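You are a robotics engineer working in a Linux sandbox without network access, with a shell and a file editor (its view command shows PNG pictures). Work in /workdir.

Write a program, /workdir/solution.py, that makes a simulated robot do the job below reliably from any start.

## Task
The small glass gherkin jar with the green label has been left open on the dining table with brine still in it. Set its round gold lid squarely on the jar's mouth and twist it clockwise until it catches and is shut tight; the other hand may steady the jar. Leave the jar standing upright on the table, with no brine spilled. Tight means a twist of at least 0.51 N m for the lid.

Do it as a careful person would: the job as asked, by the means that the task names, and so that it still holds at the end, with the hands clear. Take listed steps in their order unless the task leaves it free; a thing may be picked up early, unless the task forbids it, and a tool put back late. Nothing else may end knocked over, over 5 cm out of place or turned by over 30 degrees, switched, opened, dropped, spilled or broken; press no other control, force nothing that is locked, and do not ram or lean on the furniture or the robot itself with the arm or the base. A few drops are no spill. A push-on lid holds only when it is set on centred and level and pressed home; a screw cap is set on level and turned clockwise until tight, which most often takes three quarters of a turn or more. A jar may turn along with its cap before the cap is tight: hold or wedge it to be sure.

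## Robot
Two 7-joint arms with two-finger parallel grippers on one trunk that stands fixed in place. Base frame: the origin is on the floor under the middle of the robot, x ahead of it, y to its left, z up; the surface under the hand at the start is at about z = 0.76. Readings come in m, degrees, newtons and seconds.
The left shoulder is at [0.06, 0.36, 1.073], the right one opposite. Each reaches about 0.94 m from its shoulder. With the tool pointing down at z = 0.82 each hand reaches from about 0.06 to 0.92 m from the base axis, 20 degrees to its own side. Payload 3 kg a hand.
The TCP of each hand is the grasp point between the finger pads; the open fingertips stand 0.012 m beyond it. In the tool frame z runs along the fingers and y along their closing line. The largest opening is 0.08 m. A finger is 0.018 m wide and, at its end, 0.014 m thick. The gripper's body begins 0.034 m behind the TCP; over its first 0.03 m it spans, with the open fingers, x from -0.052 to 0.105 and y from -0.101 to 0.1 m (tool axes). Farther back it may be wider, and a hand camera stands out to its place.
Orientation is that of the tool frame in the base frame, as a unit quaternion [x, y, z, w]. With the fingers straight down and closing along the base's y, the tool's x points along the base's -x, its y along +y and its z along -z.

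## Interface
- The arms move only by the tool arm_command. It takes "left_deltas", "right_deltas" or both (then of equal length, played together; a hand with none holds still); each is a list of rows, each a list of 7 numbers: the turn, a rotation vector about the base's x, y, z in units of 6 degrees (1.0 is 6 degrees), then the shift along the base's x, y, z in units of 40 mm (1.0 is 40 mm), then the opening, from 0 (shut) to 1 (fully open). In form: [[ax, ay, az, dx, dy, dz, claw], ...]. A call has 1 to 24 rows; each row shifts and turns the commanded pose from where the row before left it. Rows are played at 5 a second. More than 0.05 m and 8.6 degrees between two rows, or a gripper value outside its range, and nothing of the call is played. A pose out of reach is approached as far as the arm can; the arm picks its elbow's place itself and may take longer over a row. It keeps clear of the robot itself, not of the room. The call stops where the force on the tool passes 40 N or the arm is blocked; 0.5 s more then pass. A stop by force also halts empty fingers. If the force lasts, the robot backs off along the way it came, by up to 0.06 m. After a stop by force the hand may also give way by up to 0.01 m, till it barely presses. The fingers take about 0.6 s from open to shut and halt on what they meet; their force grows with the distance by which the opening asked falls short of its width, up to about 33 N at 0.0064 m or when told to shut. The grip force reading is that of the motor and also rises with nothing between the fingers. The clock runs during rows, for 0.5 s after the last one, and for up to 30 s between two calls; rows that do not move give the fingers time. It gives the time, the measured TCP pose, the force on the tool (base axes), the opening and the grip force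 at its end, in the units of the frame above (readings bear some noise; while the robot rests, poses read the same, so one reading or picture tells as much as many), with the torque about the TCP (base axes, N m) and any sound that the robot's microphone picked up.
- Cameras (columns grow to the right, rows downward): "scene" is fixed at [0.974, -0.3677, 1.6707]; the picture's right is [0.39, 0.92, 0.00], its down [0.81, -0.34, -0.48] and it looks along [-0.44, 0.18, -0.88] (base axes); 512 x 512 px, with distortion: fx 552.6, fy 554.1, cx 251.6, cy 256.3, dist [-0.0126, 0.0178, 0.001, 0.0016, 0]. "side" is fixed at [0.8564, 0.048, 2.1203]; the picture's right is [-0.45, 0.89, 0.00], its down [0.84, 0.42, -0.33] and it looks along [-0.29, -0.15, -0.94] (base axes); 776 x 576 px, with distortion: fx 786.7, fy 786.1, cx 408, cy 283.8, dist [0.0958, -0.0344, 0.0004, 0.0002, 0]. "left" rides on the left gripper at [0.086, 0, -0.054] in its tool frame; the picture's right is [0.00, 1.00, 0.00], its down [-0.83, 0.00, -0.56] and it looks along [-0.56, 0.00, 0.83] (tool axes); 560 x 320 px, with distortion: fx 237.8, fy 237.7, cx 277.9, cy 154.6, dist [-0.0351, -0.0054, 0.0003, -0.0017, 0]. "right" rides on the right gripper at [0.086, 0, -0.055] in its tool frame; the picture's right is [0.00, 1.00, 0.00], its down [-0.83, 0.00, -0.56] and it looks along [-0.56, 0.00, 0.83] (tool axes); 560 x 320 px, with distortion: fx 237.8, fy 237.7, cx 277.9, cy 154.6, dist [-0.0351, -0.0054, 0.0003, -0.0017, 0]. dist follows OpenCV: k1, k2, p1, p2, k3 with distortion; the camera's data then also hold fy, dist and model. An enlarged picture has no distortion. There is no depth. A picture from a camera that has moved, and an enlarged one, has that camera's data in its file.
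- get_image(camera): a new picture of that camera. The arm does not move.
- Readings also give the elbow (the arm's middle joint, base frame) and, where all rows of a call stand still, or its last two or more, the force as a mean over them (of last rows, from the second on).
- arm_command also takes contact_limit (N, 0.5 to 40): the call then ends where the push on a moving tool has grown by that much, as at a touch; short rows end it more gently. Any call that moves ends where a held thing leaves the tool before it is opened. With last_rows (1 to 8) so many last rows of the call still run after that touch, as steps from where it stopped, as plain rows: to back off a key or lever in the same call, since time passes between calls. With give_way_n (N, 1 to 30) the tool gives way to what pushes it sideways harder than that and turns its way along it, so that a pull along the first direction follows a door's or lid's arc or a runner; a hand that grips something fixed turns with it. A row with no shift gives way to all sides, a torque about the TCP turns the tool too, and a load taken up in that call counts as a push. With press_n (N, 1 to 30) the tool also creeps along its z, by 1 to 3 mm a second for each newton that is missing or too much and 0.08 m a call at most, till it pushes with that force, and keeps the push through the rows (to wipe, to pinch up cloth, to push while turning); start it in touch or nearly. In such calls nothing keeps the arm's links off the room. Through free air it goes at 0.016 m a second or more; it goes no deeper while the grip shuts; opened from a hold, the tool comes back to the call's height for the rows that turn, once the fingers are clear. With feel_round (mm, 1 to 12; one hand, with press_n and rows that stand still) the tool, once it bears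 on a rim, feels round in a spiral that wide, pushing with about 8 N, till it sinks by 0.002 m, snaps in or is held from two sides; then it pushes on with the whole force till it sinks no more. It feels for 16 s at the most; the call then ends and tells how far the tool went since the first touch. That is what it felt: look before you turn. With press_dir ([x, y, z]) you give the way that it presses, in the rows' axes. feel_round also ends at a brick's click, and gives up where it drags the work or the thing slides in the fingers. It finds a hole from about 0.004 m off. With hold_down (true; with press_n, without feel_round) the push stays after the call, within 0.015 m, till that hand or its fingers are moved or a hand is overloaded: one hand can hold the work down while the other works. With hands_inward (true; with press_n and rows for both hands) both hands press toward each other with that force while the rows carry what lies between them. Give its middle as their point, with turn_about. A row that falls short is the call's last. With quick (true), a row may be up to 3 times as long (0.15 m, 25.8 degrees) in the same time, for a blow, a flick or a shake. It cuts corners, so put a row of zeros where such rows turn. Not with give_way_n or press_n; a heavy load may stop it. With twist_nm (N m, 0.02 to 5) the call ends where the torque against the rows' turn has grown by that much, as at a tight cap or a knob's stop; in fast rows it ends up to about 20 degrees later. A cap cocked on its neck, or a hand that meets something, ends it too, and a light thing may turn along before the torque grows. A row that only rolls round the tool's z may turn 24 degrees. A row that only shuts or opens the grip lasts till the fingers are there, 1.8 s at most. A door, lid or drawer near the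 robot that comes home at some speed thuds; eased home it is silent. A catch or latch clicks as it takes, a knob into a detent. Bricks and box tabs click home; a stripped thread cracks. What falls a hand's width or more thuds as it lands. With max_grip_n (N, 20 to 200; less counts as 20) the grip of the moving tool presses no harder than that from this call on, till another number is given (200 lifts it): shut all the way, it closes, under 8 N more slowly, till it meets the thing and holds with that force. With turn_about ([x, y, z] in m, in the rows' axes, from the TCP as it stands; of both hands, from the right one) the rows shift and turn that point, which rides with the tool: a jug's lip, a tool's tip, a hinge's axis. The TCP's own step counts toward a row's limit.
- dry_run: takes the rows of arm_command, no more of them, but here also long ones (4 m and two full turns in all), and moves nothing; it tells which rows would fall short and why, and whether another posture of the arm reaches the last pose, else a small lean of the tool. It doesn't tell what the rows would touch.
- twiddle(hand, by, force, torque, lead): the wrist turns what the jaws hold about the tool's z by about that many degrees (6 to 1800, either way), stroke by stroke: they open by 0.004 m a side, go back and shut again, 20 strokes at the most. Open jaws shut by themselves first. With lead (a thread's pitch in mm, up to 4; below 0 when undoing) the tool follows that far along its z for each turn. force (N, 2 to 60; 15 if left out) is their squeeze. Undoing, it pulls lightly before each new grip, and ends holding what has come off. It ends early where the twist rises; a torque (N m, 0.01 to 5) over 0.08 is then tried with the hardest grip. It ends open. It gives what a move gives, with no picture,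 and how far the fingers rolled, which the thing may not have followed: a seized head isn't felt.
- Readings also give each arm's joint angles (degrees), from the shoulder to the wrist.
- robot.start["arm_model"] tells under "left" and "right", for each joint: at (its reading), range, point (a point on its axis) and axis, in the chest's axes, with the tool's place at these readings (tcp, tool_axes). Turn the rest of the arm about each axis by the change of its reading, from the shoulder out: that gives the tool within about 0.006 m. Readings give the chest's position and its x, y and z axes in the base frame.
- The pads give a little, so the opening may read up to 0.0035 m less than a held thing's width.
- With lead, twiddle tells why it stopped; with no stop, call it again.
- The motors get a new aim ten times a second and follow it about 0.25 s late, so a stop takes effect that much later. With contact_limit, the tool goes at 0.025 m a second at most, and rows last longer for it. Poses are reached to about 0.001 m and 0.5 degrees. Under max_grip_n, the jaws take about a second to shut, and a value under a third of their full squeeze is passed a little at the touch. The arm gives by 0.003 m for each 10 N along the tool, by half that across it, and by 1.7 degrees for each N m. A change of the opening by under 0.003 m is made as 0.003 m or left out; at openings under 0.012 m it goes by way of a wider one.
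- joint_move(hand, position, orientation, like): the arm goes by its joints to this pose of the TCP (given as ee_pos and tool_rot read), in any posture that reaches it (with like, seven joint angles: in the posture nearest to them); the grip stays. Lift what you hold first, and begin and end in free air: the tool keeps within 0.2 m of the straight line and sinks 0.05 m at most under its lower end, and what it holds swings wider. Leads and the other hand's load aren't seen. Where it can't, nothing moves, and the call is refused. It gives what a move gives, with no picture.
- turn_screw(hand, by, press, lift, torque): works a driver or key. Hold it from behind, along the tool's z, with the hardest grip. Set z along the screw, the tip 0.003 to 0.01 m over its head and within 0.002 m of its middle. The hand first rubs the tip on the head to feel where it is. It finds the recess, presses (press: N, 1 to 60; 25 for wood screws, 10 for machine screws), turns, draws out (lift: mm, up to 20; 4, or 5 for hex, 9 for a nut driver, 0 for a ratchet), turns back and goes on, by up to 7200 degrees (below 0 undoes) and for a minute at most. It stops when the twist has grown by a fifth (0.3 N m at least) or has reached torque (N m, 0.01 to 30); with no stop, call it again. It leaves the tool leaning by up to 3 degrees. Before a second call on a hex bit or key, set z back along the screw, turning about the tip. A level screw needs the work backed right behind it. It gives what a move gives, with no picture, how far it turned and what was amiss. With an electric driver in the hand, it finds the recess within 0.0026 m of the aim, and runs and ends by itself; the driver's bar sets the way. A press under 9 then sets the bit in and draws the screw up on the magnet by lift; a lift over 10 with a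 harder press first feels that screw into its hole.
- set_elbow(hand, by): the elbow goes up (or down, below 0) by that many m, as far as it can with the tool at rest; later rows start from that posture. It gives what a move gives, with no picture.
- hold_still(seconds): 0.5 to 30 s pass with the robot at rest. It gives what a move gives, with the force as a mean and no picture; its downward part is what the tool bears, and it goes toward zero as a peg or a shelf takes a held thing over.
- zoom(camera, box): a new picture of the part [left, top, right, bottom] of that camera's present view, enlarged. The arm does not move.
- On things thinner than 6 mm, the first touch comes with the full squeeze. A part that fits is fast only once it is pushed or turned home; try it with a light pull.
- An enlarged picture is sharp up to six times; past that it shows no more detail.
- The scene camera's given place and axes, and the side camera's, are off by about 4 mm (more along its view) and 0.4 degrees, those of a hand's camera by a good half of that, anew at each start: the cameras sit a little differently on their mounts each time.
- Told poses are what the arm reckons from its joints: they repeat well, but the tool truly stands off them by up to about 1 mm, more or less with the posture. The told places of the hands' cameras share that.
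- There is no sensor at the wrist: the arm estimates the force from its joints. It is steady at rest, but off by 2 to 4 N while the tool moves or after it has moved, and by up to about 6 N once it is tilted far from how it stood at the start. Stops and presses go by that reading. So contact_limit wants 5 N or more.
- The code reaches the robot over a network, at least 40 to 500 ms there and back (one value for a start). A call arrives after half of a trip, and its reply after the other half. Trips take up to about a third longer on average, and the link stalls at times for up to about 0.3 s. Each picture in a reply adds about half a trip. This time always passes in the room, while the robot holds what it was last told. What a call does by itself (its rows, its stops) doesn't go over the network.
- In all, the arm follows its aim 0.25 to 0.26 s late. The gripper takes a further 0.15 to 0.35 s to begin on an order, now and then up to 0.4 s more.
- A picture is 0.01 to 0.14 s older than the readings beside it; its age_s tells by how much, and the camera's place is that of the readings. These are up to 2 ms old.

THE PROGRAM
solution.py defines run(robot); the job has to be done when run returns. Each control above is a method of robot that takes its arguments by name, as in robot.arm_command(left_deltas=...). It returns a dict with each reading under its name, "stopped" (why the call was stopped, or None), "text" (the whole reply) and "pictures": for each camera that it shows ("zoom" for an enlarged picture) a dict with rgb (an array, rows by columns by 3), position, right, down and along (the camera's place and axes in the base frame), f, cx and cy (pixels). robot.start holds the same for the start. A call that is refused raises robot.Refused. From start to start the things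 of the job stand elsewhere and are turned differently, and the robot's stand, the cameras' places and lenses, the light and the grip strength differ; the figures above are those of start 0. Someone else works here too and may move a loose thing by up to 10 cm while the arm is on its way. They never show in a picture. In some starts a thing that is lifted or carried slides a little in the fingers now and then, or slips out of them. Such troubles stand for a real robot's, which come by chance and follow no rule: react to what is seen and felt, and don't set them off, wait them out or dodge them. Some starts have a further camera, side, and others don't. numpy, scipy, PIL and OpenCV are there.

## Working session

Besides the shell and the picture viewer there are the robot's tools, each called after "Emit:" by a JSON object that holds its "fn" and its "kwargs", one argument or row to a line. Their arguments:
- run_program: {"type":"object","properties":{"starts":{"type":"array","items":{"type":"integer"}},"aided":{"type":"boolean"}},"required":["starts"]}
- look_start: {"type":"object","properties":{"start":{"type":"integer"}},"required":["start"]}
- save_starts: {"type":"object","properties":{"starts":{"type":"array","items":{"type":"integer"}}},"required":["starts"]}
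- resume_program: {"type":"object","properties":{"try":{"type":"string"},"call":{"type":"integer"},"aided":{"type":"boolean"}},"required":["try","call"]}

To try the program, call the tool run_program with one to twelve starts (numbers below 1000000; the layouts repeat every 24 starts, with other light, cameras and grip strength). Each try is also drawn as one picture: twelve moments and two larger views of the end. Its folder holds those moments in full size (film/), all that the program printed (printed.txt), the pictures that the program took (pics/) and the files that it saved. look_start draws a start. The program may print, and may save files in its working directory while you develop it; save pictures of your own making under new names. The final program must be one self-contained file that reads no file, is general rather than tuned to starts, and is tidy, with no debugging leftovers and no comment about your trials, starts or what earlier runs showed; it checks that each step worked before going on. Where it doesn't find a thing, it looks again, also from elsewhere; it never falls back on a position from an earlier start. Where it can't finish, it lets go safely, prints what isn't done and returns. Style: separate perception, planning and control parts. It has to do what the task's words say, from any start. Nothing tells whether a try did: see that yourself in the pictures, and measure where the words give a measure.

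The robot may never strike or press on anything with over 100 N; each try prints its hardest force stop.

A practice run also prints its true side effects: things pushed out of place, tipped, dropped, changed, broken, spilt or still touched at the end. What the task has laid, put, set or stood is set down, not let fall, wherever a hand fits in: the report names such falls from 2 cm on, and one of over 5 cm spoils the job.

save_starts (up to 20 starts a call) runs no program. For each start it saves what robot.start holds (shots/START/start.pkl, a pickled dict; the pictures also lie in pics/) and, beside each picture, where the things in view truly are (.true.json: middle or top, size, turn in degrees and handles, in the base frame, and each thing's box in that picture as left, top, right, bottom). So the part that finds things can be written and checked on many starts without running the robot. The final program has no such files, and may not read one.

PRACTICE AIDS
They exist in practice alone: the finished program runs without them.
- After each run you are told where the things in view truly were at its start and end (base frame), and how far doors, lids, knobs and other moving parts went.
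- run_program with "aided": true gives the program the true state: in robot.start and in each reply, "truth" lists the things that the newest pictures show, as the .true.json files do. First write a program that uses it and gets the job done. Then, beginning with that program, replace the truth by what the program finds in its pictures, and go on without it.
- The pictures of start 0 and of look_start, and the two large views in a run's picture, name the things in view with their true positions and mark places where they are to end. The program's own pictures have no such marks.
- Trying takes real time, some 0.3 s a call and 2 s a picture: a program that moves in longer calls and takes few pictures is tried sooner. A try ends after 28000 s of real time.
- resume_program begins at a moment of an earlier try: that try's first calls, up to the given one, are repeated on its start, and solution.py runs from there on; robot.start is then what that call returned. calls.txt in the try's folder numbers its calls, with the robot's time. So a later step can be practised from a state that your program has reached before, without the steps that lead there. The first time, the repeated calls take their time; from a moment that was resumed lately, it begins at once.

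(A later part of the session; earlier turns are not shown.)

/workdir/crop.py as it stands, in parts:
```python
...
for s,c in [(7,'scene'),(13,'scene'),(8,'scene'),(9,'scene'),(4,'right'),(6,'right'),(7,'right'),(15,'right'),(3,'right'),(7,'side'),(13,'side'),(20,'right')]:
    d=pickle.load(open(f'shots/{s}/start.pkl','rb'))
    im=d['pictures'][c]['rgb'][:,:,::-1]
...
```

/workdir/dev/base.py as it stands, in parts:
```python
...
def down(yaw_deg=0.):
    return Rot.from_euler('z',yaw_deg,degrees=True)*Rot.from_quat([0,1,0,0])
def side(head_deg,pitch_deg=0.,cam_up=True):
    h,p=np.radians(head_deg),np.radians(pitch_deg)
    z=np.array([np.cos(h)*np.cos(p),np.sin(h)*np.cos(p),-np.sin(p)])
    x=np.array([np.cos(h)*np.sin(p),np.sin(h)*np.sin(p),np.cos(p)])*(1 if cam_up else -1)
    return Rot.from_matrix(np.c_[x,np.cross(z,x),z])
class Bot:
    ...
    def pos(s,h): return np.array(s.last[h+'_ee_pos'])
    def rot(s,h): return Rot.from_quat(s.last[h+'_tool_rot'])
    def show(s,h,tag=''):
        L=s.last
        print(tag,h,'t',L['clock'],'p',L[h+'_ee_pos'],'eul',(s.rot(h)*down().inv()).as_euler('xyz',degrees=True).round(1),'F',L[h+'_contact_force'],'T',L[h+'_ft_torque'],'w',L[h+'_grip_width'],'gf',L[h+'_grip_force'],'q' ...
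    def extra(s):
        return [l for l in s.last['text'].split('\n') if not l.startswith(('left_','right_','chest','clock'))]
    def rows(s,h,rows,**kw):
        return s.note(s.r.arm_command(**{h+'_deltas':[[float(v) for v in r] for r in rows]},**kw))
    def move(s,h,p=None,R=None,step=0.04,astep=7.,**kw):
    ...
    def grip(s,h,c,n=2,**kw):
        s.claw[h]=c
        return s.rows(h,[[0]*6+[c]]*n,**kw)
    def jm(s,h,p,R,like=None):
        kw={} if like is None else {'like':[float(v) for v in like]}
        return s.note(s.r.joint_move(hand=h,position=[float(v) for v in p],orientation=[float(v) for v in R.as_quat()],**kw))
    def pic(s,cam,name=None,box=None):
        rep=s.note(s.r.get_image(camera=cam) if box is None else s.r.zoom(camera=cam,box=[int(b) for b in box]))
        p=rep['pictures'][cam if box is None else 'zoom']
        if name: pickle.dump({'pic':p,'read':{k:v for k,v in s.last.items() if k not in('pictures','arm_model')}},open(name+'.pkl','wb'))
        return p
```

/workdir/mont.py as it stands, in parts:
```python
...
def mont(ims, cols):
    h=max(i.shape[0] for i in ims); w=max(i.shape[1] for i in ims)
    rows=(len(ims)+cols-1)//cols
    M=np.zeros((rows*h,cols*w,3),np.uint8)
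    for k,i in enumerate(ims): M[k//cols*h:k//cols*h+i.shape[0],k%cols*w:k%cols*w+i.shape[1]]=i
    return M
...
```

```bash
cd /workdir; cat > dev/e5.py <<'E'
import warnings; warnings.simplefilter('ignore')
def run(robot):
    b=Bot(robot); h='left'; b.claw={'left':0,'right':0}
    def ex(): return [l[:50] for l in b.extra() if 'joints allow' not in l]
    def yaw(): return (b.rot('left')*down().inv()).as_euler('xyz',degrees=True)[2]
    def tr():
        b.pic('scene'); print('   ',[(t['centre'],t['yaw'],t['tilt']) for t in b.last['truth']])
    def tq(): return (b.last['left_ft_torque'][2]-b.last['right_ft_torque'][2]+0.2)/2
    def brief(tag):
        L=b.last; print(tag,'yaw %.1f'%yaw(),'TL',L['left_ft_torque'][2],'TR',L['right_ft_torque'][2],'yr %.1f'%np.degrees(np.arctan2(*b.rot('right').apply(Z)[[1,0]])),ex())
    for k in range(25):
        b.rows(h,[[0,0,-1/6,0,0,0,0]]*23,twist_nm=0.3); brief('slow')
        if b.last['stopped']:
            b.rows(h,[[0,0,-1/6,0,0,0,0]]); brief('probe')
        if tq()>0.25: break
        if yaw()<-130:
            tr(); b.grip(h,1,1); b.move(h,[b.pos(h)[0],b.pos(h)[1],0.869],down(-70)); b.grip(h,0,1)
    tr()
    for i in range(26):
        b.rows(h,[[0,0,-0.5/6,0,0,0,0]]); brief('%.1f'%(.5+i*.5))
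    tr()
E
cat dev/base.py dev/e5.py > solution.py
```

```text
(no output)
```

Emit:
{"fn": "resume_program", "kwargs": {
  "try": "runs/006_start7",
  "call": 55,
  "aided": true
}}

```text
start 7: the program ran to its end; ended at 132 s after 38 calls; force stops 0; side effects: finished jar is still touched; finished jar/cap is still touched; picture: runs/009_start7/film.png
truly, at the start (base frame, m): finished gherkins jar middle [0.59, -0.109, 0.814], turned 73.0 degrees; lid middle [0.608, 0.057, 0.767], turned -45.0 degrees
truly, at the end (base frame, m): finished gherkins jar middle [0.59, -0.109, 0.815], turned 71.0 degrees; lid middle [0.59, -0.109, 0.865], turned -49.0 degrees
slow yaw -89.2 TL -0.07 TR 0.36 yr 74.5 ['stopped in row 21 (left hand): the torque grew by ']
probe yaw -90.2 TL 0.09 TR 0.27 yr 74.3 []
slow yaw -112.8 TL -0.01 TR 0.25 yr 74.3 []
slow yaw -135.8 TL -0.01 TR 0.07 yr 74.3 []
    [([0.59, -0.109, 0.814], 72.0, 1), ([0.59, -0.109, 0.866], 8.0, 1)]
slow yaw -93.2 TL -0.04 TR -0.08 yr 74.2 []
slow yaw -115.7 TL 0.18 TR -0.17 yr 73.7 []
    [([0.59, -0.109, 0.814], 72.0, 0), ([0.59, -0.109, 0.865], -37.0, 0)]
0.5 yaw -116.1 TL 0.14 TR -0.14 yr 73.7 []
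1.0 yaw -116.7 TL 0.29 TR -0.13 yr 73.7 []
1.5 yaw -116.9 TL 0.31 TR -0.23 yr 73.8 []
2.0 yaw -117.5 TL 0.28 TR -0.3 yr 73.7 []
2.5 yaw -117.8 TL 0.44 TR -0.28 yr 73.6 []
3.0 yaw -118.4 TL 0.46 TR -0.38 yr 73.7 []
3.5 yaw -118.8 TL 0.29 TR -0.29 yr 73.6 []
4.0 yaw -119.5 TL 0.27 TR -0.4 yr 73.6 []
4.5 yaw -119.7 TL 0.3 TR -0.48 yr 73.6 []
5.0 yaw -120.3 TL 0.3 TR -0.49 yr 73.6 []
5.5 yaw -120.9 TL 0.32 TR -0.33 yr 73.6 []
6.0 yaw -121.4 TL 0.46 TR -0.37 yr 73.6 []
6.5 yaw -121.8 TL 0.48 TR -0.36 yr 73.4 []
7.0 yaw -122.4 TL 0.51 TR -0.4 yr 73.4 []
7.5 yaw -122.8 TL 0.46 TR -0.29 yr 73.4 []
8.0 yaw -123.1 TL 0.54 TR -0.65 yr 73.3 []
8.5 yaw -123.5 TL 0.51 TR -0.46 yr 73.4 []
9.0 yaw -124.1 TL 0.53 TR -0.6 yr 73.3 []
9.5 yaw -124.5 TL 0.52 TR -0.52 yr 73.2 []
10.0 yaw -125.0 TL 0.55 TR -0.44 yr 73.2 []
10.5 yaw -125.4 TL 0.66 TR -0.31 yr 73.2 []
11.0 yaw -126.0 TL 0.76 TR -0.63 yr 73.3 []
11.5 yaw -126.4 TL 0.81 TR -0.26 yr 73.0 []
12.0 yaw -127.1 TL 0.67 TR -0.43 yr 73.2 []
12.5 yaw -127.3 TL 0.65 TR -0.45 yr 73.0 []
13.0 yaw -128.0 TL 0.79 TR -0.63 yr 73.1 []
    [([0.59, -0.109, 0.815], 71.0, 0), ([0.59, -0.109, 0.865], -49.0, 0)]
```

```bash
cd /workdir; tail -3 runs/009_start7/calls.txt; cat > dev/e6.py <<'E'
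import warnings; warnings.simplefilter('ignore')
def run(robot):
    b=Bot(robot); h='left'; b.claw={'left':0,'right':0}
    def ex(): return [l[:80] for l in b.extra() if 'joints allow' not in l]
    def yaw(): return (b.rot('left')*down().inv()).as_euler('xyz',degrees=True)[2]
    def tr():
        b.pic('scene'); return [(t['yaw'],t['tilt']) for t in b.last['truth']]
    def brief(tag):
        L=b.last; print(tag,'yaw %.1f'%yaw(),'TL',L['left_ft_torque'][2],'TR',L['right_ft_torque'][2],'yr %.1f'%np.degrees(np.arctan2(*b.rot('right').apply(Z)[[1,0]])),ex(),tr())
    b.grip(h,1,1); brief('open'); b.move(h,[b.pos(h)[0],b.pos(h)[1],0.869],down(-70)); b.grip(h,0,1); brief('shut')
    for i in range(22):
        b.rows(h,[[0,0,-1/6,0,0,0,0]]*3); brief('%d'%(3+i*3))
E
cat dev/base.py dev/e6.py > solution.py
```

```text
91 131.3 s arm_command
92 132.2 s arm_command
93 132.2 s get_image
```

Emit:
{"fn": "resume_program", "kwargs": {
  "try": "runs/009_start7",
  "call": 92,
  "aided": true
}}

```text
start 7: the program ran to its end; ended at 169 s after 49 calls; force stops 0; side effects: finished jar is still touched; finished jar/cap is still touched; picture: runs/010_start7/film.png
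truly, at the start (base frame, m): finished gherkins jar middle [0.59, -0.109, 0.814], turned 73.0 degrees; lid middle [0.608, 0.057, 0.767], turned -45.0 degrees
truly, at the end (base frame, m): finished gherkins jar middle [0.593, -0.104, 0.814], turned 47.0 degrees; lid middle [0.593, -0.104, 0.865], turned -83.0 degrees
open yaw -129.4 TL -0.05 TR 0.06 yr 74.4 [] [(72.0, 0), (-48.0, 0)]
shut yaw -70.0 TL -0.08 TR 0.06 yr 74.4 [] [(72.0, 0), (-48.0, 0)]
3 yaw -71.4 TL 0.75 TR -0.62 yr 73.2 [] [(71.0, 0), (-49.0, 0)]
6 yaw -74.4 TL 0.89 TR -0.69 yr 72.9 [] [(70.0, 0), (-52.0, 0)]
9 yaw -77.3 TL 0.84 TR -0.72 yr 72.9 [] [(70.0, 0), (-53.0, 0)]
12 yaw -80.3 TL 1.0 TR -0.78 yr 72.7 [] [(70.0, 0), (-56.0, 0)]
15 yaw -83.1 TL 0.99 TR -0.76 yr 72.8 [] [(70.0, 0), (-59.0, 0)]
18 yaw -85.4 TL 1.34 TR -1.0 yr 72.1 [] [(69.0, 0), (-61.0, 0)]
21 yaw -89.7 TL 0.74 TR -0.71 yr 73.1 [] [(65.0, 0), (-65.0, 0)]
24 yaw -92.8 TL 0.53 TR -0.51 yr 73.2 [] [(62.0, 0), (-68.0, 0)]
27 yaw -95.1 TL 0.75 TR -0.64 yr 72.9 [] [(60.0, 0), (-71.0, 0)]
30 yaw -97.4 TL 1.16 TR -0.97 yr 72.0 [] [(58.0, 0), (-73.0, 0)]
33 yaw -100.2 TL 1.51 TR -1.4 yr 71.5 [] [(56.0, 0), (-74.0, 0)]
36 yaw -102.8 TL 1.53 TR -1.42 yr 71.4 [] [(54.0, 0), (-76.0, 0)]
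39 yaw -105.8 TL 1.83 TR -1.6 yr 71.2 [] [(51.0, 0), (-79.0, 0)]
42 yaw -109.0 TL 1.65 TR -1.55 yr 71.4 [] [(48.0, 0), (-82.0, 0)]
45 yaw -111.2 TL 1.9 TR -1.88 yr 70.9 [] [(46.0, 0), (-84.0, 1)]
48 yaw -115.1 TL 1.42 TR -1.47 yr 71.5 [] [(47.0, 0), (-84.0, 0)]
51 yaw -118.2 TL 1.23 TR -1.43 yr 71.9 [] [(47.0, 0), (-83.0, 0)]
54 yaw -121.1 TL 1.28 TR -1.15 yr 71.8 [] [(47.0, 0), (-83.0, 0)]
57 yaw -124.8 TL 1.07 TR -1.13 yr 72.2 [] [(48.0, 0), (-83.0, 0)]
60 yaw -128.0 TL 1.01 TR -0.98 yr 72.4 [] [(48.0, 1), (-83.0, 1)]
63 yaw -130.8 TL 1.1 TR -1.03 yr 72.0 [] [(47.0, 0), (-83.0, 0)]
66 yaw -133.3 TL 1.42 TR -1.33 yr 71.6 [] [(47.0, 0), (-83.0, 0)]
```

```bash
cd /workdir; cat > dev/a1.py <<'E'
import warnings; warnings.simplefilter('ignore')
TABLE=0.76; SH={'left':np.array([0.06,0.36]),'right':np.array([0.06,-0.36])}
PARK={'left':[0.42,0.24,1.06],'right':[0.42,-0.30,1.06]}
def uv(a): return np.array([np.cos(np.radians(a)),np.sin(np.radians(a)),0])
def top(cam_dir,lean=0):
    c=uv(cam_dir); l=np.radians(lean)
    z=-Z*np.cos(l)-c*np.sin(l); x=c*np.cos(l)-Z*np.sin(l)
    return Rot.from_matrix(np.c_[x,np.cross(z,x),z])
def run(robot):
    b=Bot(robot); n=[0]
    def ex(): return [l[:200] for l in b.extra() if 'joints allow' not in l]
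    _note=b.note
    def note(rep):
        _note(rep)
        if ex(): print('   !',b.last['clock'],ex())
        return rep
    b.note=note
    def look(cam,tag):
        n[0]+=1; b.pic(cam,'%02d_%s'%(n[0],tag))
    def T(k): return np.array(b.truth[k]['centre'])
    def tr(tag): print(tag,[(k,t['centre'],t['yaw'],t['tilt']) for k,t in b.truth.items()])
    def fine(h,p,R,**kw):
        b.move(h,p,R,**kw)
        if np.linalg.norm(b.pos(h)-p)>0.0007 and not b.last['stopped']: b.move(h,p,R)
    def moved(k,p):
        m=np.linalg.norm((T(k)-p)[:2])>0.003
        if m: print('MOVED',k,p,T(k),b.last['clock'])
        return m
    H=80; d=uv(H)
    def spot():
        jar,lid=T('jar'),T('lid')
        best=None
        for x in np.arange(0.54,0.69,0.01):
            for y in np.arange(-0.11,0.15,0.01):
                p=np.array([x,y,0])
                if np.linalg.norm(p[:2]-SH['left'])>0.745 or x+y<0.46: continue
                if (lid-p)[:2]@d[:2]<0.07 or np.linalg.norm((lid-p)[:2])<0.125: continue
                c=np.hypot(x-0.6,y+0.03)
                if best is None or c<best[0]: best=(c,p)
        return best[1]
    b.move('left',PARK['left'],down(0))
    look('scene','survey')
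    s=spot(); jar=T('jar')
    if np.linalg.norm((s-jar)[:2])>0.05:
        h='right' if jar[1]<0.03 else 'left'
        if h=='left': b.move('right',PARK['right'],down(0))
        for k in range(3):
            jar=T('jar'); a=np.degrees(np.arctan2(*(s-jar)[[1,0]])); R=top(a,25); z=R.apply(Z)
            g=np.r_[jar[:2],0.869]
            b.move(h,g-0.11*z,R); b.show(h,'jarhover'); look(h,'jar_hover')
            if moved('jar',jar): continue
            b.move(h,g-0.04*z,R,step=0.02); look(h,'jar_near')
            if moved('jar',jar): b.move(h,g-0.11*z,R); continue
            break
        b.move(h,g,R,step=0.005,contact_limit=8); b.grip(h,0,1); b.show(h,'neck'); look(h,'jar_neck'); tr('neck')
        b.move(h,g+0.01*Z,R,step=0.004); b.move(h,np.r_[s[:2],0.879],R,step=0.008); look(h,'jar_carried'); tr('carried'); b.show(h)
        b.move(h,np.r_[s[:2],0.868],R,step=0.002,contact_limit=6); b.grip(h,1,1); b.move(h,b.pos(h)-0.11*z,R,step=0.02); look(h,'jar_hover'); tr('placed')
        if h=='left': b.move('left',PARK['left'],down(0))
    h='right'
    for k in range(3):
        jar=T('jar'); g=np.r_[jar[:2],0.822]-0.003*d
        if k==0: b.jm(h,g-0.09*d+0.13*Z,side(H),like=[0,25,5,130,100,80,20]); b.show(h,'sidehi')
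        else: b.move(h,b.pos(h)*[1,1,0]+0.95*Z); b.move(h,g-0.09*d+0.13*Z,side(H))
        look(h,'side_hi')
        if moved('jar',jar): continue
        b.move(h,g-0.08*d,side(H),step=0.02); look(h,'side_lo')
        if moved('jar',jar): continue
        break
    b.move(h,g,side(H),step=0.005,contact_limit=10); b.grip(h,0,1); b.show(h,'hold'); look(h,'held'); tr('held')
    h='left'
    for k in range(3):
        lid=T('lid'); jar=T('jar'); a=np.clip(np.degrees(np.arctan2(*(lid-jar)[[1,0]])),H-40,H+50)
        hv=np.r_[lid[:2],0.93]
        b.move(h,hv,top(a+90)); look(h,'lid_hi')
        if moved('lid',lid): continue
        b.move(h,hv,top(a)); look(h,'lid_hi')
        if moved('lid',lid): continue
        b.move(h,np.r_[lid[:2],0.81],top(a),step=0.02); look(h,'lid_lo')
        if moved('lid',lid): b.move(h,hv); continue
        fine(h,np.r_[lid[:2],0.7745],top(a),step=0.005,contact_limit=8); b.grip(h,0,1); look(h,'lid_grip'); tr('lidgrip')
        b.move(h,np.r_[lid[:2],0.91],top(a),step=0.02)
        if b.last['left_grip_width']>0.05: b.move(h,np.r_[jar[:2],0.91],top(H),step=0.02)
        look(h,'lid_carried'); tr('lidcarried'); b.show(h)
        if b.last['left_grip_width']>0.05: break
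        look('scene','lost'); tr('LOST'); b.move(h,b.pos(h)*[1,1,0]+0.95*Z); b.grip(h,1,1)
    b.move(h,np.r_[jar[:2],0.892],top(H),step=0.005,contact_limit=8); look('right','hover10'); look('left','lhover10'); tr('hover')
    e=(T('jar')-T('lid'))*[1,1,0]
    fine(h,b.pos(h)+e-0.006*Z,top(H)); look('right','hover4'); tr('hover4')
    b.move(h,b.pos(h)-0.018*Z,step=0.002,contact_limit=6); b.rows(h,[[0]*7]*5,press_n=8); look('right','pressed'); tr('pressed'); b.show(h)
    if b.truth['lid']['centre'][2]>0.870:
        b.rows(h,[[0]*7]*5,press_n=8,feel_round=4); look('right','felt'); tr('felt'); b.show(h)
    b.rows(h,[[0,0,-3.5/6,0,0,0,0]]*10,press_n=8); ax=b.pos(h); tot=35; t0=(b.last['left_ft_torque'][2]-b.last['right_ft_torque'][2])/2
    def tq(): return (b.last['left_ft_torque'][2]-b.last['right_ft_torque'][2])/2-t0
    def ang(): return np.degrees(np.arctan2(*b.rot(h).apply([1,0,0])[[1,0]]))
    for k in range(7):
        b.rows(h,[[0,0,0,0,0,0.05,0],[0]*6+[1]]); b.claw[h]=1
        b.move(h,np.r_[ax[:2],0.874-tot/360*0.004],top(H+35))
        if k in(0,2): look('right','between'); tr('between')
        b.grip(h,0,1)
        while ang()>H-33 and tq()<0.9:
            a0=ang()
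            if tq()<0.35: b.rows(h,[[0,0,-4/6,0,0,-4/360*0.1,0]]*int(max(1,round((ang()-H+35)/4))),twist_nm=0.5)
            else: b.rows(h,[[0,0,-1/6,0,0,0,0]]*3)
            tot+=a0-ang(); print('  tot %.0f tq %.2f'%(tot,tq()),b.last['left_contact_force'])
        if tq()>=0.9: break
    b.grip(h,1,1); b.move(h,b.pos(h)+0.06*Z,top(H)); look('right','done'); tr('done')
    b.move(h,PARK[h],down(0))
    h='right'; b.grip(h,1,1); b.move(h,b.pos(h)-0.09*d,step=0.02); look(h,'after_lo'); b.move(h,b.pos(h)+0.13*Z); look('scene','after')
E
cat dev/base.py dev/a1.py > solution.py
```

```text
(no output)
```

Emit:
{"fn": "run_program", "kwargs": {
  "starts": [0,23],
  "aided": true
}}

```text
start 0: the program ran to its end; ended at 163 s after 91 calls; force stops 0; side effects: none; picture: runs/011_start0/film.png
truly, at the start (base frame, m): finished gherkins jar middle [0.641, -0.463, 0.814], turned 37.0 degrees; lid middle [0.57, 0.11, 0.767], turned -90.0 degrees
truly, at the end (base frame, m): finished gherkins jar middle [0.642, -0.463, 0.814], turned 37.0 degrees; lid middle [0.609, -0.231, 0.767], turned -135.0 degrees
 'stops so far: 4']
  tot 387 tq -0.01 [-0.4, 0.0, 0.8]
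   ! 129.9 ['the right wrist leant on something, up to 11 N', 'hardest press of base, trunk or arm so far: 31 N', 'stops so far: 4']
   ! 132.7 ['the right wrist leant on something, up to 11 N', 'hardest press of base, trunk or arm so far: 31 N', 'stops so far: 4']
   ! 134.3 ['the right wrist leant on something, up to 11 N', 'hardest press of base, trunk or arm so far: 31 N', 'stops so far: 4']
   ! 138.8 ['the right wrist leant on something, up to 11 N', 'hardest press of base, trunk or arm so far: 31 N', 'stops so far: 4']
  tot 459 tq -0.02 [0.8, -0.5, 0.0]
   ! 140.6 ['the right wrist leant on something, up to 11 N', 'hardest press of base, trunk or arm so far: 31 N', 'stops so far: 4']
   ! 143.6 ['the right wrist leant on something, up to 11 N', 'hardest press of base, trunk or arm so far: 31 N', 'stops so far: 4']
   ! 145.2 ['the right wrist leant on something, up to 11 N', 'hardest press of base, trunk or arm so far: 31 N', 'stops so far: 4']
   ! 149.7 ['the right wrist leant on something, up to 11 N', 'hardest press of base, trunk or arm so far: 31 N', 'stops so far: 4']
  tot 531 tq -0.01 [2.0, -0.5, 0.2]
   ! 151.5 ['the right wrist leant on something, up to 11 N', 'hardest press of base, trunk or arm so far: 31 N', 'stops so far: 4']
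   ! 152.8 ['left hand out of reach, approached as far as the arm can: row 3 (row 3: the arm is stretched; short by 0.005 m and 3.0 degrees)', 'the right wrist leant on something, up to 11 N', 'hardest press of base, trunk or arm so far: 31 N', 'stops so far: 4']
   ! 152.8 ['taken']
done [('jar', [0.642, -0.463, 0.814], 37.0, 0), ('lid', [0.609, -0.231, 0.767], -135.0, 0)]
   ! 158.4 ['the right wrist leant on something, up to 15 N', 'hardest press of base, trunk or arm so far: 31 N', 'stops so far: 4']
   ! 159.9 ['the right wrist leant on something, up to 14 N', 'hardest press of base, trunk or arm so far: 31 N', 'stops so far: 4']
   ! 161.0 ['the right wrist leant on something, up to 42 N', 'hardest press of base, trunk or arm so far: 38 N', 'stops so far: 5', 'stopped in row 3 (right hand): the arm was blocked (hand on something outside); the commanded pose is now the measured one']
   ! 161.0 ['taken']
   ! 162.5 ['the right wrist leant on something, up to 54 N', 'hardest press of base, trunk or arm so far: 38 N', 'stops so far: 6', 'stopped in row 3 (right hand): the arm was blocked; the commanded pose is now the measured one']
   ! 162.5 ['taken']

start 23: the program ran to its end; ended at 218 s after 94 calls; force stops 0; side effects: finished jar tipped; spilled 61 ml or g; finished jar was pushed out of place; something was spilt; picture: runs/011_start23/film.png
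truly, at the start (base frame, m): finished gherkins jar middle [0.865, 0.055, 0.814], turned -4.0 degrees; lid middle [0.643, 0.021, 0.767], turned -45.0 degrees
truly, at the end (base frame, m): finished gherkins jar middle [0.763, 0.086, 0.796], turned -136.0 degrees; lid middle [0.736, 0.024, 0.767], turned -107.0 degrees
 125.9 ['taken']
felt [('jar', [0.852, 0.048, 0.814], -3.0, 0), ('lid', [0.807, 0.045, 0.875], -17.0, 2), ('slate coaster', [1.148, 0.266, 0.782], 11.0, 0), ('slate place mat', [1.177, 0.288, 0.762], -48.0, 0)]
 left t 125.9 p [0.8064, 0.0444, 0.882] eul [   1.     0.  -111.3] F [-0.1, 1.1, 7.2] T [-0.31, -0.06, 0.22] w 0.0599 gf 44.6 q [22.8, 73.2, 0.6, 28.7, -0.6, 77.2, -88.3] stop None
   ! 134.0 ['left hand out of reach, approached as far as the arm can: row 10 (row 10: the arm is stretched; short by 0.003 m and 7.0 degrees)']
   ! 134.0 ['taken']
between [('jar', [0.856, 0.068, 0.82], -5.0, 21), ('lid', [0.736, 0.024, 0.767], -107.0, 180), ('slate coaster', [1.148, 0.266, 0.782], 11.0, 0), ('slate place mat', [1.177, 0.288, 0.762], -48.0, 0)]
  tot 83 tq -0.11 [0.6, 0.8, -1.0]
   ! 144.6 ['left hand out of reach, approached as far as the arm can: row 10 (row 10: the arm is stretched; short by 0.002 m and 3.0 degrees)']
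  tot 152 tq -0.06 [1.0, -0.1, -1.1]
   ! 154.9 ['left hand out of reach, approached as far as the arm can: row 6 (row 6: the arm is stretched; short by 0.003 m and 3.0 degrees)']
   ! 154.9 ['taken']
between [('jar', [0.846, 0.063, 0.82], -23.0, 21), ('lid', [0.736, 0.024, 0.767], -107.0, 180), ('slate coaster', [1.148, 0.266, 0.782], 11.0, 0), ('slate place mat', [1.177, 0.288, 0.762], -48.0, 0)]
  tot 188 tq -0.04 [1.4, 0.6, 0.7]
   ! 164.7 ['left hand out of reach, approached as far as the arm can: row 8 (row 8: the arm is stretched; short by 0.002 m and 7.0 degrees)']
  tot 232 tq -0.07 [1.5, -0.2, 5.4]
   ! 174.7 ['left hand out of reach, approached as far as the arm can: row 10 (row 10: the arm is stretched; short by 0.002 m and 4.0 degrees)']
  tot 300 tq -0.08 [0.7, 0.9, -1.9]
   ! 186.1 ['left hand out of reach, approached as far as the arm can: row 9 (row 9: the arm is stretched; short by 0.002 m and 7.0 degrees)']
  tot 352 tq -0.04 [-0.1, 1.5, -0.9]
   ! 196.3 ['left hand out of reach, approached as far as the arm can: row 8 (row 8: the arm is stretched; short by 0.003 m and 3.0 degrees)']
  tot 400 tq -0.08 [0.3, -0.1, 0.3]
   ! 205.7 ['left hand out of reach, approached as far as the arm can: row 5 (row 5: the arm is stretched; short by 0.005 m and 3.0 degrees)']
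   ! 205.7 ['taken']
done [('jar', [0.763, 0.086, 0.796], -136.0, 90), ('lid', [0.736, 0.024, 0.767], -107.0, 180), ('slate coaster', [1.148, 0.266, 0.782], 11.0, 0), ('slate place mat', [1.177, 0.288, 0.762], -48.0, 0)]
   ! 214.6 ['taken']
   ! 217.0 ['taken']
```

```bash
cd /workdir; for s in 0 23; do grep -v taken runs/011_start$s/printed.txt | head -12 | cut -c1-330; echo; done
```

```text
jarhover right t 5.6 p [0.6355, -0.4156, 0.9686] eul [  0.1 -25.1 -84.8] F [-0.5, 0.7, 0.6] T [-0.02, -0.12, 0.07] w 0.0799 gf 0.2 q [-21.1, 13.1, 22.1, 119.8, -38.8, 52.7, 110.4] stop None
   ! 10.4 ['the right forearm leant on something, up to 32 N', 'hardest press of base, trunk or arm so far: 31 N', 'stops so far: 1', 'stopped in row 7 (right hand): the arm was blocked (forearm on something outside); the commanded pose is now the measured one']
   ! 12.2 ['hardest press of base, trunk or arm so far: 31 N', 'stops so far: 1']
neck right t 12.2 p [0.6417, -0.4542, 0.8853] eul [  0.  -24.9 -84.4] F [-0.3, 2.0, -0.3] T [-0.34, -0.13, 0.02] w 0.0 gf 26.1 q [-15.8, 22.2, 11.4, 119.5, -44.8, 43.0, 113.6] stop None
neck [('jar', [0.641, -0.463, 0.814], 37.0, 0), ('lid', [0.57, 0.11, 0.767], -90.0, 0)]
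   ! 13.8 ['hardest press of base, trunk or arm so far: 31 N', 'stops so far: 1']
   ! 19.3 ['hardest press of base, trunk or arm so far: 31 N', 'stops so far: 1']
   ! 24.8 ['hardest press of base, trunk or arm so far: 31 N', 'stops so far: 1']
   ! 26.9 ['hardest press of base, trunk or arm so far: 31 N', 'stops so far: 1']
carried [('jar', [0.642, -0.463, 0.814], 37.0, 0), ('lid', [0.57, 0.11, 0.767], -90.0, 0)]
 right t 26.9 p [0.6023, -0.0285, 0.8793] eul [ -0.1 -24.9 -84.4] F [0.5, 1.2, -1.2] T [-0.18, -0.08, 0.11] w 0.0 gf 25.0 q [67.3, 42.0, -36.6, 96.0, 2.5, 61.5, 118.6] stop None
   ! 29.0 ['hardest press of base, trunk or arm so far: 31 N', 'stops so far: 1']

jarhover left t 7.1 p [0.8202, 0.0418, 0.9689] eul [ -0.  -25.   17.7] F [-0.2, -0.7, 0.0] T [-0.33, 0.0, 0.3] w 0.0801 gf 0.0 q [20.8, 49.4, 7.2, 64.7, -29.0, 50.6, 58.0] stop None
neck left t 14.7 p [0.8646, 0.0555, 0.8689] eul [  0.1 -25.2  17.7] F [2.3, 0.7, 2.7] T [-0.06, 0.02, 0.15] w 0.0546 gf 44.3 q [20.8, 69.9, 5.6, 42.6, -27.5, 50.9, 54.0] stop None
neck [('jar', [0.866, 0.055, 0.814], -5.0, 1), ('lid', [0.643, 0.021, 0.767], -45.0, 0), ('slate coaster', [1.148, 0.266, 0.782], 11.0, 0), ('slate place mat', [1.182, 0.291, 0.777], -47.0, 0)]
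   ! 19.2 ['stopped in row 5 (left hand): the held thing left the tool; the commanded pose is now the measured one']
carried [('jar', [0.852, 0.048, 0.814], -3.0, 1), ('lid', [0.643, 0.021, 0.767], -45.0, 0), ('slate coaster', [1.148, 0.266, 0.782], 11.0, 0), ('slate place mat', [1.182, 0.291, 0.777], -47.0, 0)]
 left t 19.2 p [0.8272, 0.0415, 0.8822] eul [ -0.  -25.   18.2] F [0.1, 0.9, 4.1] T [-0.25, 0.0, 0.12] w 0.0 gf 33.6 q [22.2, 57.9, 4.4, 62.2, -29.6, 44.6, 60.5] stop None
placed [('jar', [0.852, 0.048, 0.814], -3.0, 0), ('lid', [0.643, 0.021, 0.767], -45.0, 0), ('slate coaster', [1.148, 0.266, 0.782], 11.0, 0), ('slate place mat', [1.182, 0.291, 0.777], -47.0, 0)]
sidehi right t 68.0 p [0.8361, -0.0437, 0.9519] eul [  5.1  89.9 -95.1] F [2.8, -0.4, -2.8] T [0.22, -0.12, 0.25] w 0.0801 gf 0.1 q [-20.8, 79.7, 62.9, 65.3, 42.1, 45.0, 62.2] stop None
   ! 74.1 ['right hand out of reach, approached as far as the arm can: row 7 (row 7: joint 2 at its end (1 is at the shoulder); short by 0.005 m and 0.0 degrees)']
hold right t 76.0 p [0.8411, -0.0062, 0.8232] eul [ 68.4  89.7 -31.6] F [1.9, -0.3, -0.5] T [0.09, -0.06, 0.1] w 0.0 gf 34.5 q [2.0, 99.2, 54.6, 25.3, 43.8, 58.8, 62.8] stop None
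held [('jar', [0.852, 0.048, 0.814], -3.0, 0), ('lid', [0.643, 0.021, 0.767], -45.0, 0), ('slate coaster', [1.148, 0.266, 0.782], 11.0, 0), ('slate place mat', [1.177, 0.288, 0.762], -48.0, 0)]
lidgrip [('jar', [0.852, 0.048, 0.814], -3.0, 0), ('lid', [0.643, 0.022, 0.767], -45.0, 0), ('slate coaster', [1.148, 0.266, 0.782], 11.0, 0), ('slate place mat', [1.177, 0.288, 0.762], -48.0, 0)]
```

View /workdir/runs/011_start0/film.png

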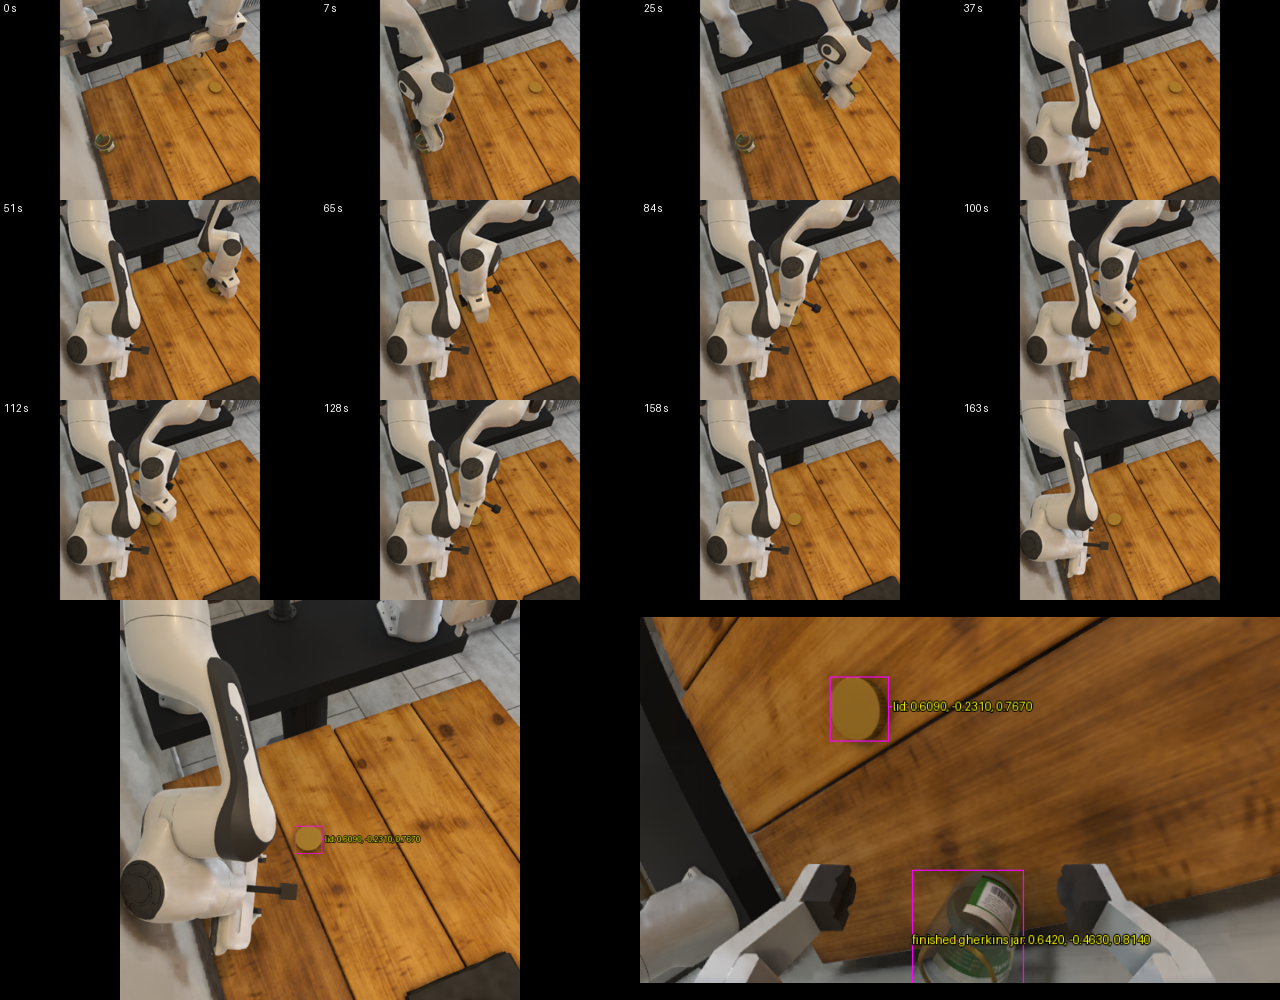

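```bash
cd /workdir; cat > dev/cam.py <<'E'
import numpy as np, cv2
class View:
    def __init__(s,p):
        s.rgb=np.asarray(p['rgb']); s.o=np.asarray(p['position'],float)
        s.R=np.array([p['right'],p['down'],p['along']],float)
        s.f=np.array([p['f'],p.get('fy',p['f'])]); s.c=np.array([p['cx'],p['cy']]); s.d=np.asarray(p.get('dist',np.zeros(5)),float)
    def project(s,P):
        c=(np.asarray(P)-s.o)@s.R.T; z=np.maximum(c[...,2],1e-6); x,y=c[...,0]/z,c[...,1]/z
        r2=np.minimum(x*x+y*y,3.); k1,k2,p1,p2,k3=s.d; g=1+r2*(k1+r2*(k2+r2*k3))
        return np.stack([x*g+2*p1*x*y+p2*(r2+2*x*x),y*g+p1*(r2+2*y*y)+2*p2*x*y],-1)*s.f+s.c
E
cat > rect.py <<'E'
import sys; sys.path.insert(0,'dev')
from base import *; from cam import *; from mont import mont; from kin import *
ims=[]
for s,c in [(0,'side'),(0,'right'),(1,'right'),(20,'side'),(22,'right'),(11,'side'),(9,'side'),(23,'left')]:
    d=pickle.load(open(f'shots/{s}/start.pkl','rb')); v=View(d['pictures'][c])
    xs=np.arange(1.3,0.1,-0.003); ys=np.arange(0.7,-0.8,-0.003)
    P=np.stack(np.meshgrid(xs,ys,[0.76],indexing='ij'),-1)[:,:,0]
    u=v.project(P).astype(np.float32); im=cv2.remap(v.rgb,u[...,0],u[...,1],1)[:,:,::-1].copy()
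    for x in np.arange(0.2,1.3,0.2): r=int((1.3-x)/0.003); cv2.line(im,(0,r),(500,r),(255,255,0),1); cv2.putText(im,'%.1f'%x,(0,r),0,0.4,(255,255,255))
    for y in np.arange(-0.6,0.7,0.2): r=int((0.7-y)/0.003); cv2.line(im,(r,0),(r,400),(255,255,0),1); cv2.putText(im,'%.1f'%y,(r,395),0,0.4,(255,255,255))
    cv2.putText(im,str(s),(30,25),0,0.8,(0,255,255),2); ims.append(im)
cv2.imwrite('v/m.png',mont(ims,4))
A=Arm(pickle.load(open('shots/0/start.pkl','rb')),'right')
p,R,P,Ax=A.fk([-15.8, 22.2, 11.4, 119.5, -44.8, 43.0, 113.6]); print(p); print(np.c_[P,Ax])
E
python3 rect.py; grep -v taken runs/011_start0/printed.txt | grep -E "sidehi|^hold|wrist leant" | head -4 | cut -c1-300
```

```text
[ 0.642  -0.4536  0.8851]
[[ 0.06   -0.3601  1.0731  0.      0.      1.    ]
 [ 0.06   -0.3601  1.0731  0.2722  0.9622  0.    ]
 [ 0.1749 -0.3926  1.3657  0.3636 -0.1029  0.9259]
 [ 0.2514 -0.3974  1.3352  0.0908  0.9931  0.0747]
 [ 0.5563 -0.4065  1.0877  0.6279  0.0012 -0.7783]
 [ 0.5563 -0.4065  1.0877 -0.4803  0.7875 -0.3863]
 [ 0.6379 -0.4117  0.9758  0.0415 -0.4195 -0.9068]]
   ! 35.6 ['the right wrist leant on something, up to 17 N', 'hardest press of base, trunk or arm so far: 31 N', 'stops so far: 2', 'stopped (right hand): the arm was blocked (hand on something outside); the commanded pose is now the measured one']
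sidehi right t 35.6 p [0.7219, -0.3789, 0.8804] eul [ -21.4   16.6 -127. ] F [-0.2, 2.2, 1.7] T [0.05, 0.04, 0.0] w 0.0799 gf 0.0 q [12.3, 42.5, -25.6, 88.0, 43.4, 72.5, 93.8] stop stopped (right hand): the arm was blocked (hand on something outside); the commanded pose is now the measured one
   ! 36.9 ['the right wrist leant on something, up to 29 N', 'hardest press of base, trunk or arm so far: 31 N', 'stops so far: 3', 'stopped in row 2 (right hand): the arm was blocked (hand on something outside); the commanded pose is now the measured one']
   ! 38.1 ['the right wrist leant on something, up to 20 N', 'hardest press of base, trunk or arm so far: 31 N', 'stops so far: 4', 'stopped in row 2 (right hand): the arm was blocked (hand on something outside); the commanded pose is now the measured one']
```

View /workdir/v/m.png

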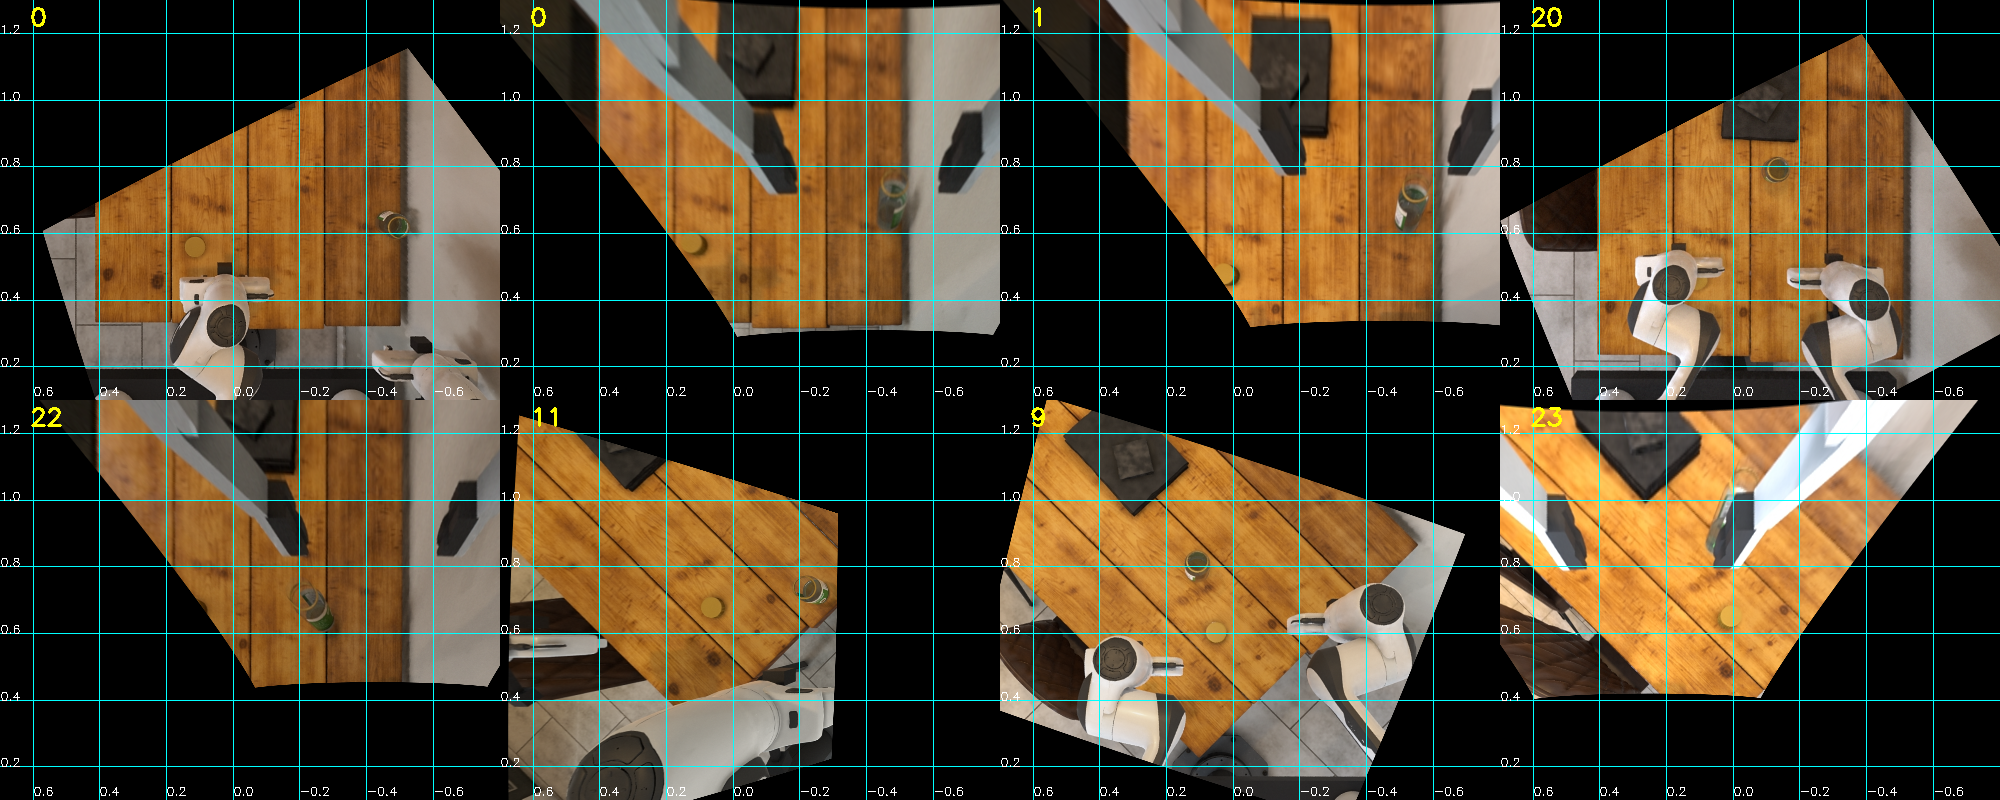

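```bash
cd /workdir; cat >> dev/base.py <<'E'
import warnings; warnings.simplefilter('ignore')
def uv(a): return np.array([np.cos(np.radians(a)),np.sin(np.radians(a)),0])
def top(cam_dir,lean=0):
    c=uv(cam_dir); l=np.radians(lean)
    z=-Z*np.cos(l)-c*np.sin(l); x=c*np.cos(l)-Z*np.sin(l)
    return Rot.from_matrix(np.c_[x,np.cross(z,x),z])
E
cat > dev/e7.py <<'E'
def run(robot):
    b=Bot(robot); jar=np.array(b.truth['jar']['centre'])
    h='right' if jar[1]<0.03 else 'left'
    o='left' if h=='right' else 'right'
    b.move(o,[0.42,0.26 if o=='left' else -0.3,1.06])
    s=np.array([0.6,-0.08,0]) if h=='right' else np.array([0.7,0.15,0])
    R=top(190 if h=='left' else 170,25 if jar[0]>0.78 else 0); z=R.apply(Z); g=np.r_[jar[:2],0.868]
    def st(tag):
        b.pic(h,tag); t=b.truth['jar']; print(tag,b.last[h+'_ee_pos'],b.last[h+'_grip_width'],b.last[h+'_grip_force'],t['centre'],t['tilt'],t['yaw'])
    b.move(h,g-0.11*z,R); b.move(h,g-0.02*z,R,step=0.02); b.move(h,g,R,step=0.005,contact_limit=8); b.grip(h,0,1); st('neck')
    b.move(h,g+0.01*Z,R,step=0.004); print(b.last['stopped']); st('lift')
    b.move(h,np.r_[s[:2],0.878],R,step=0.008); print(b.last['stopped']); st('carried')
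    if b.last[h+'_grip_width']>0.04: b.move(h,np.r_[s[:2],0.867],R,step=0.002,contact_limit=6)
    b.move(h,b.pos(h)+0.002*Z); b.grip(h,1,1); b.move(h,b.pos(h)-0.11*z,R,step=0.02); st('placed')
E
cat dev/base.py dev/e7.py > solution.py
```

```text
(no output)
```

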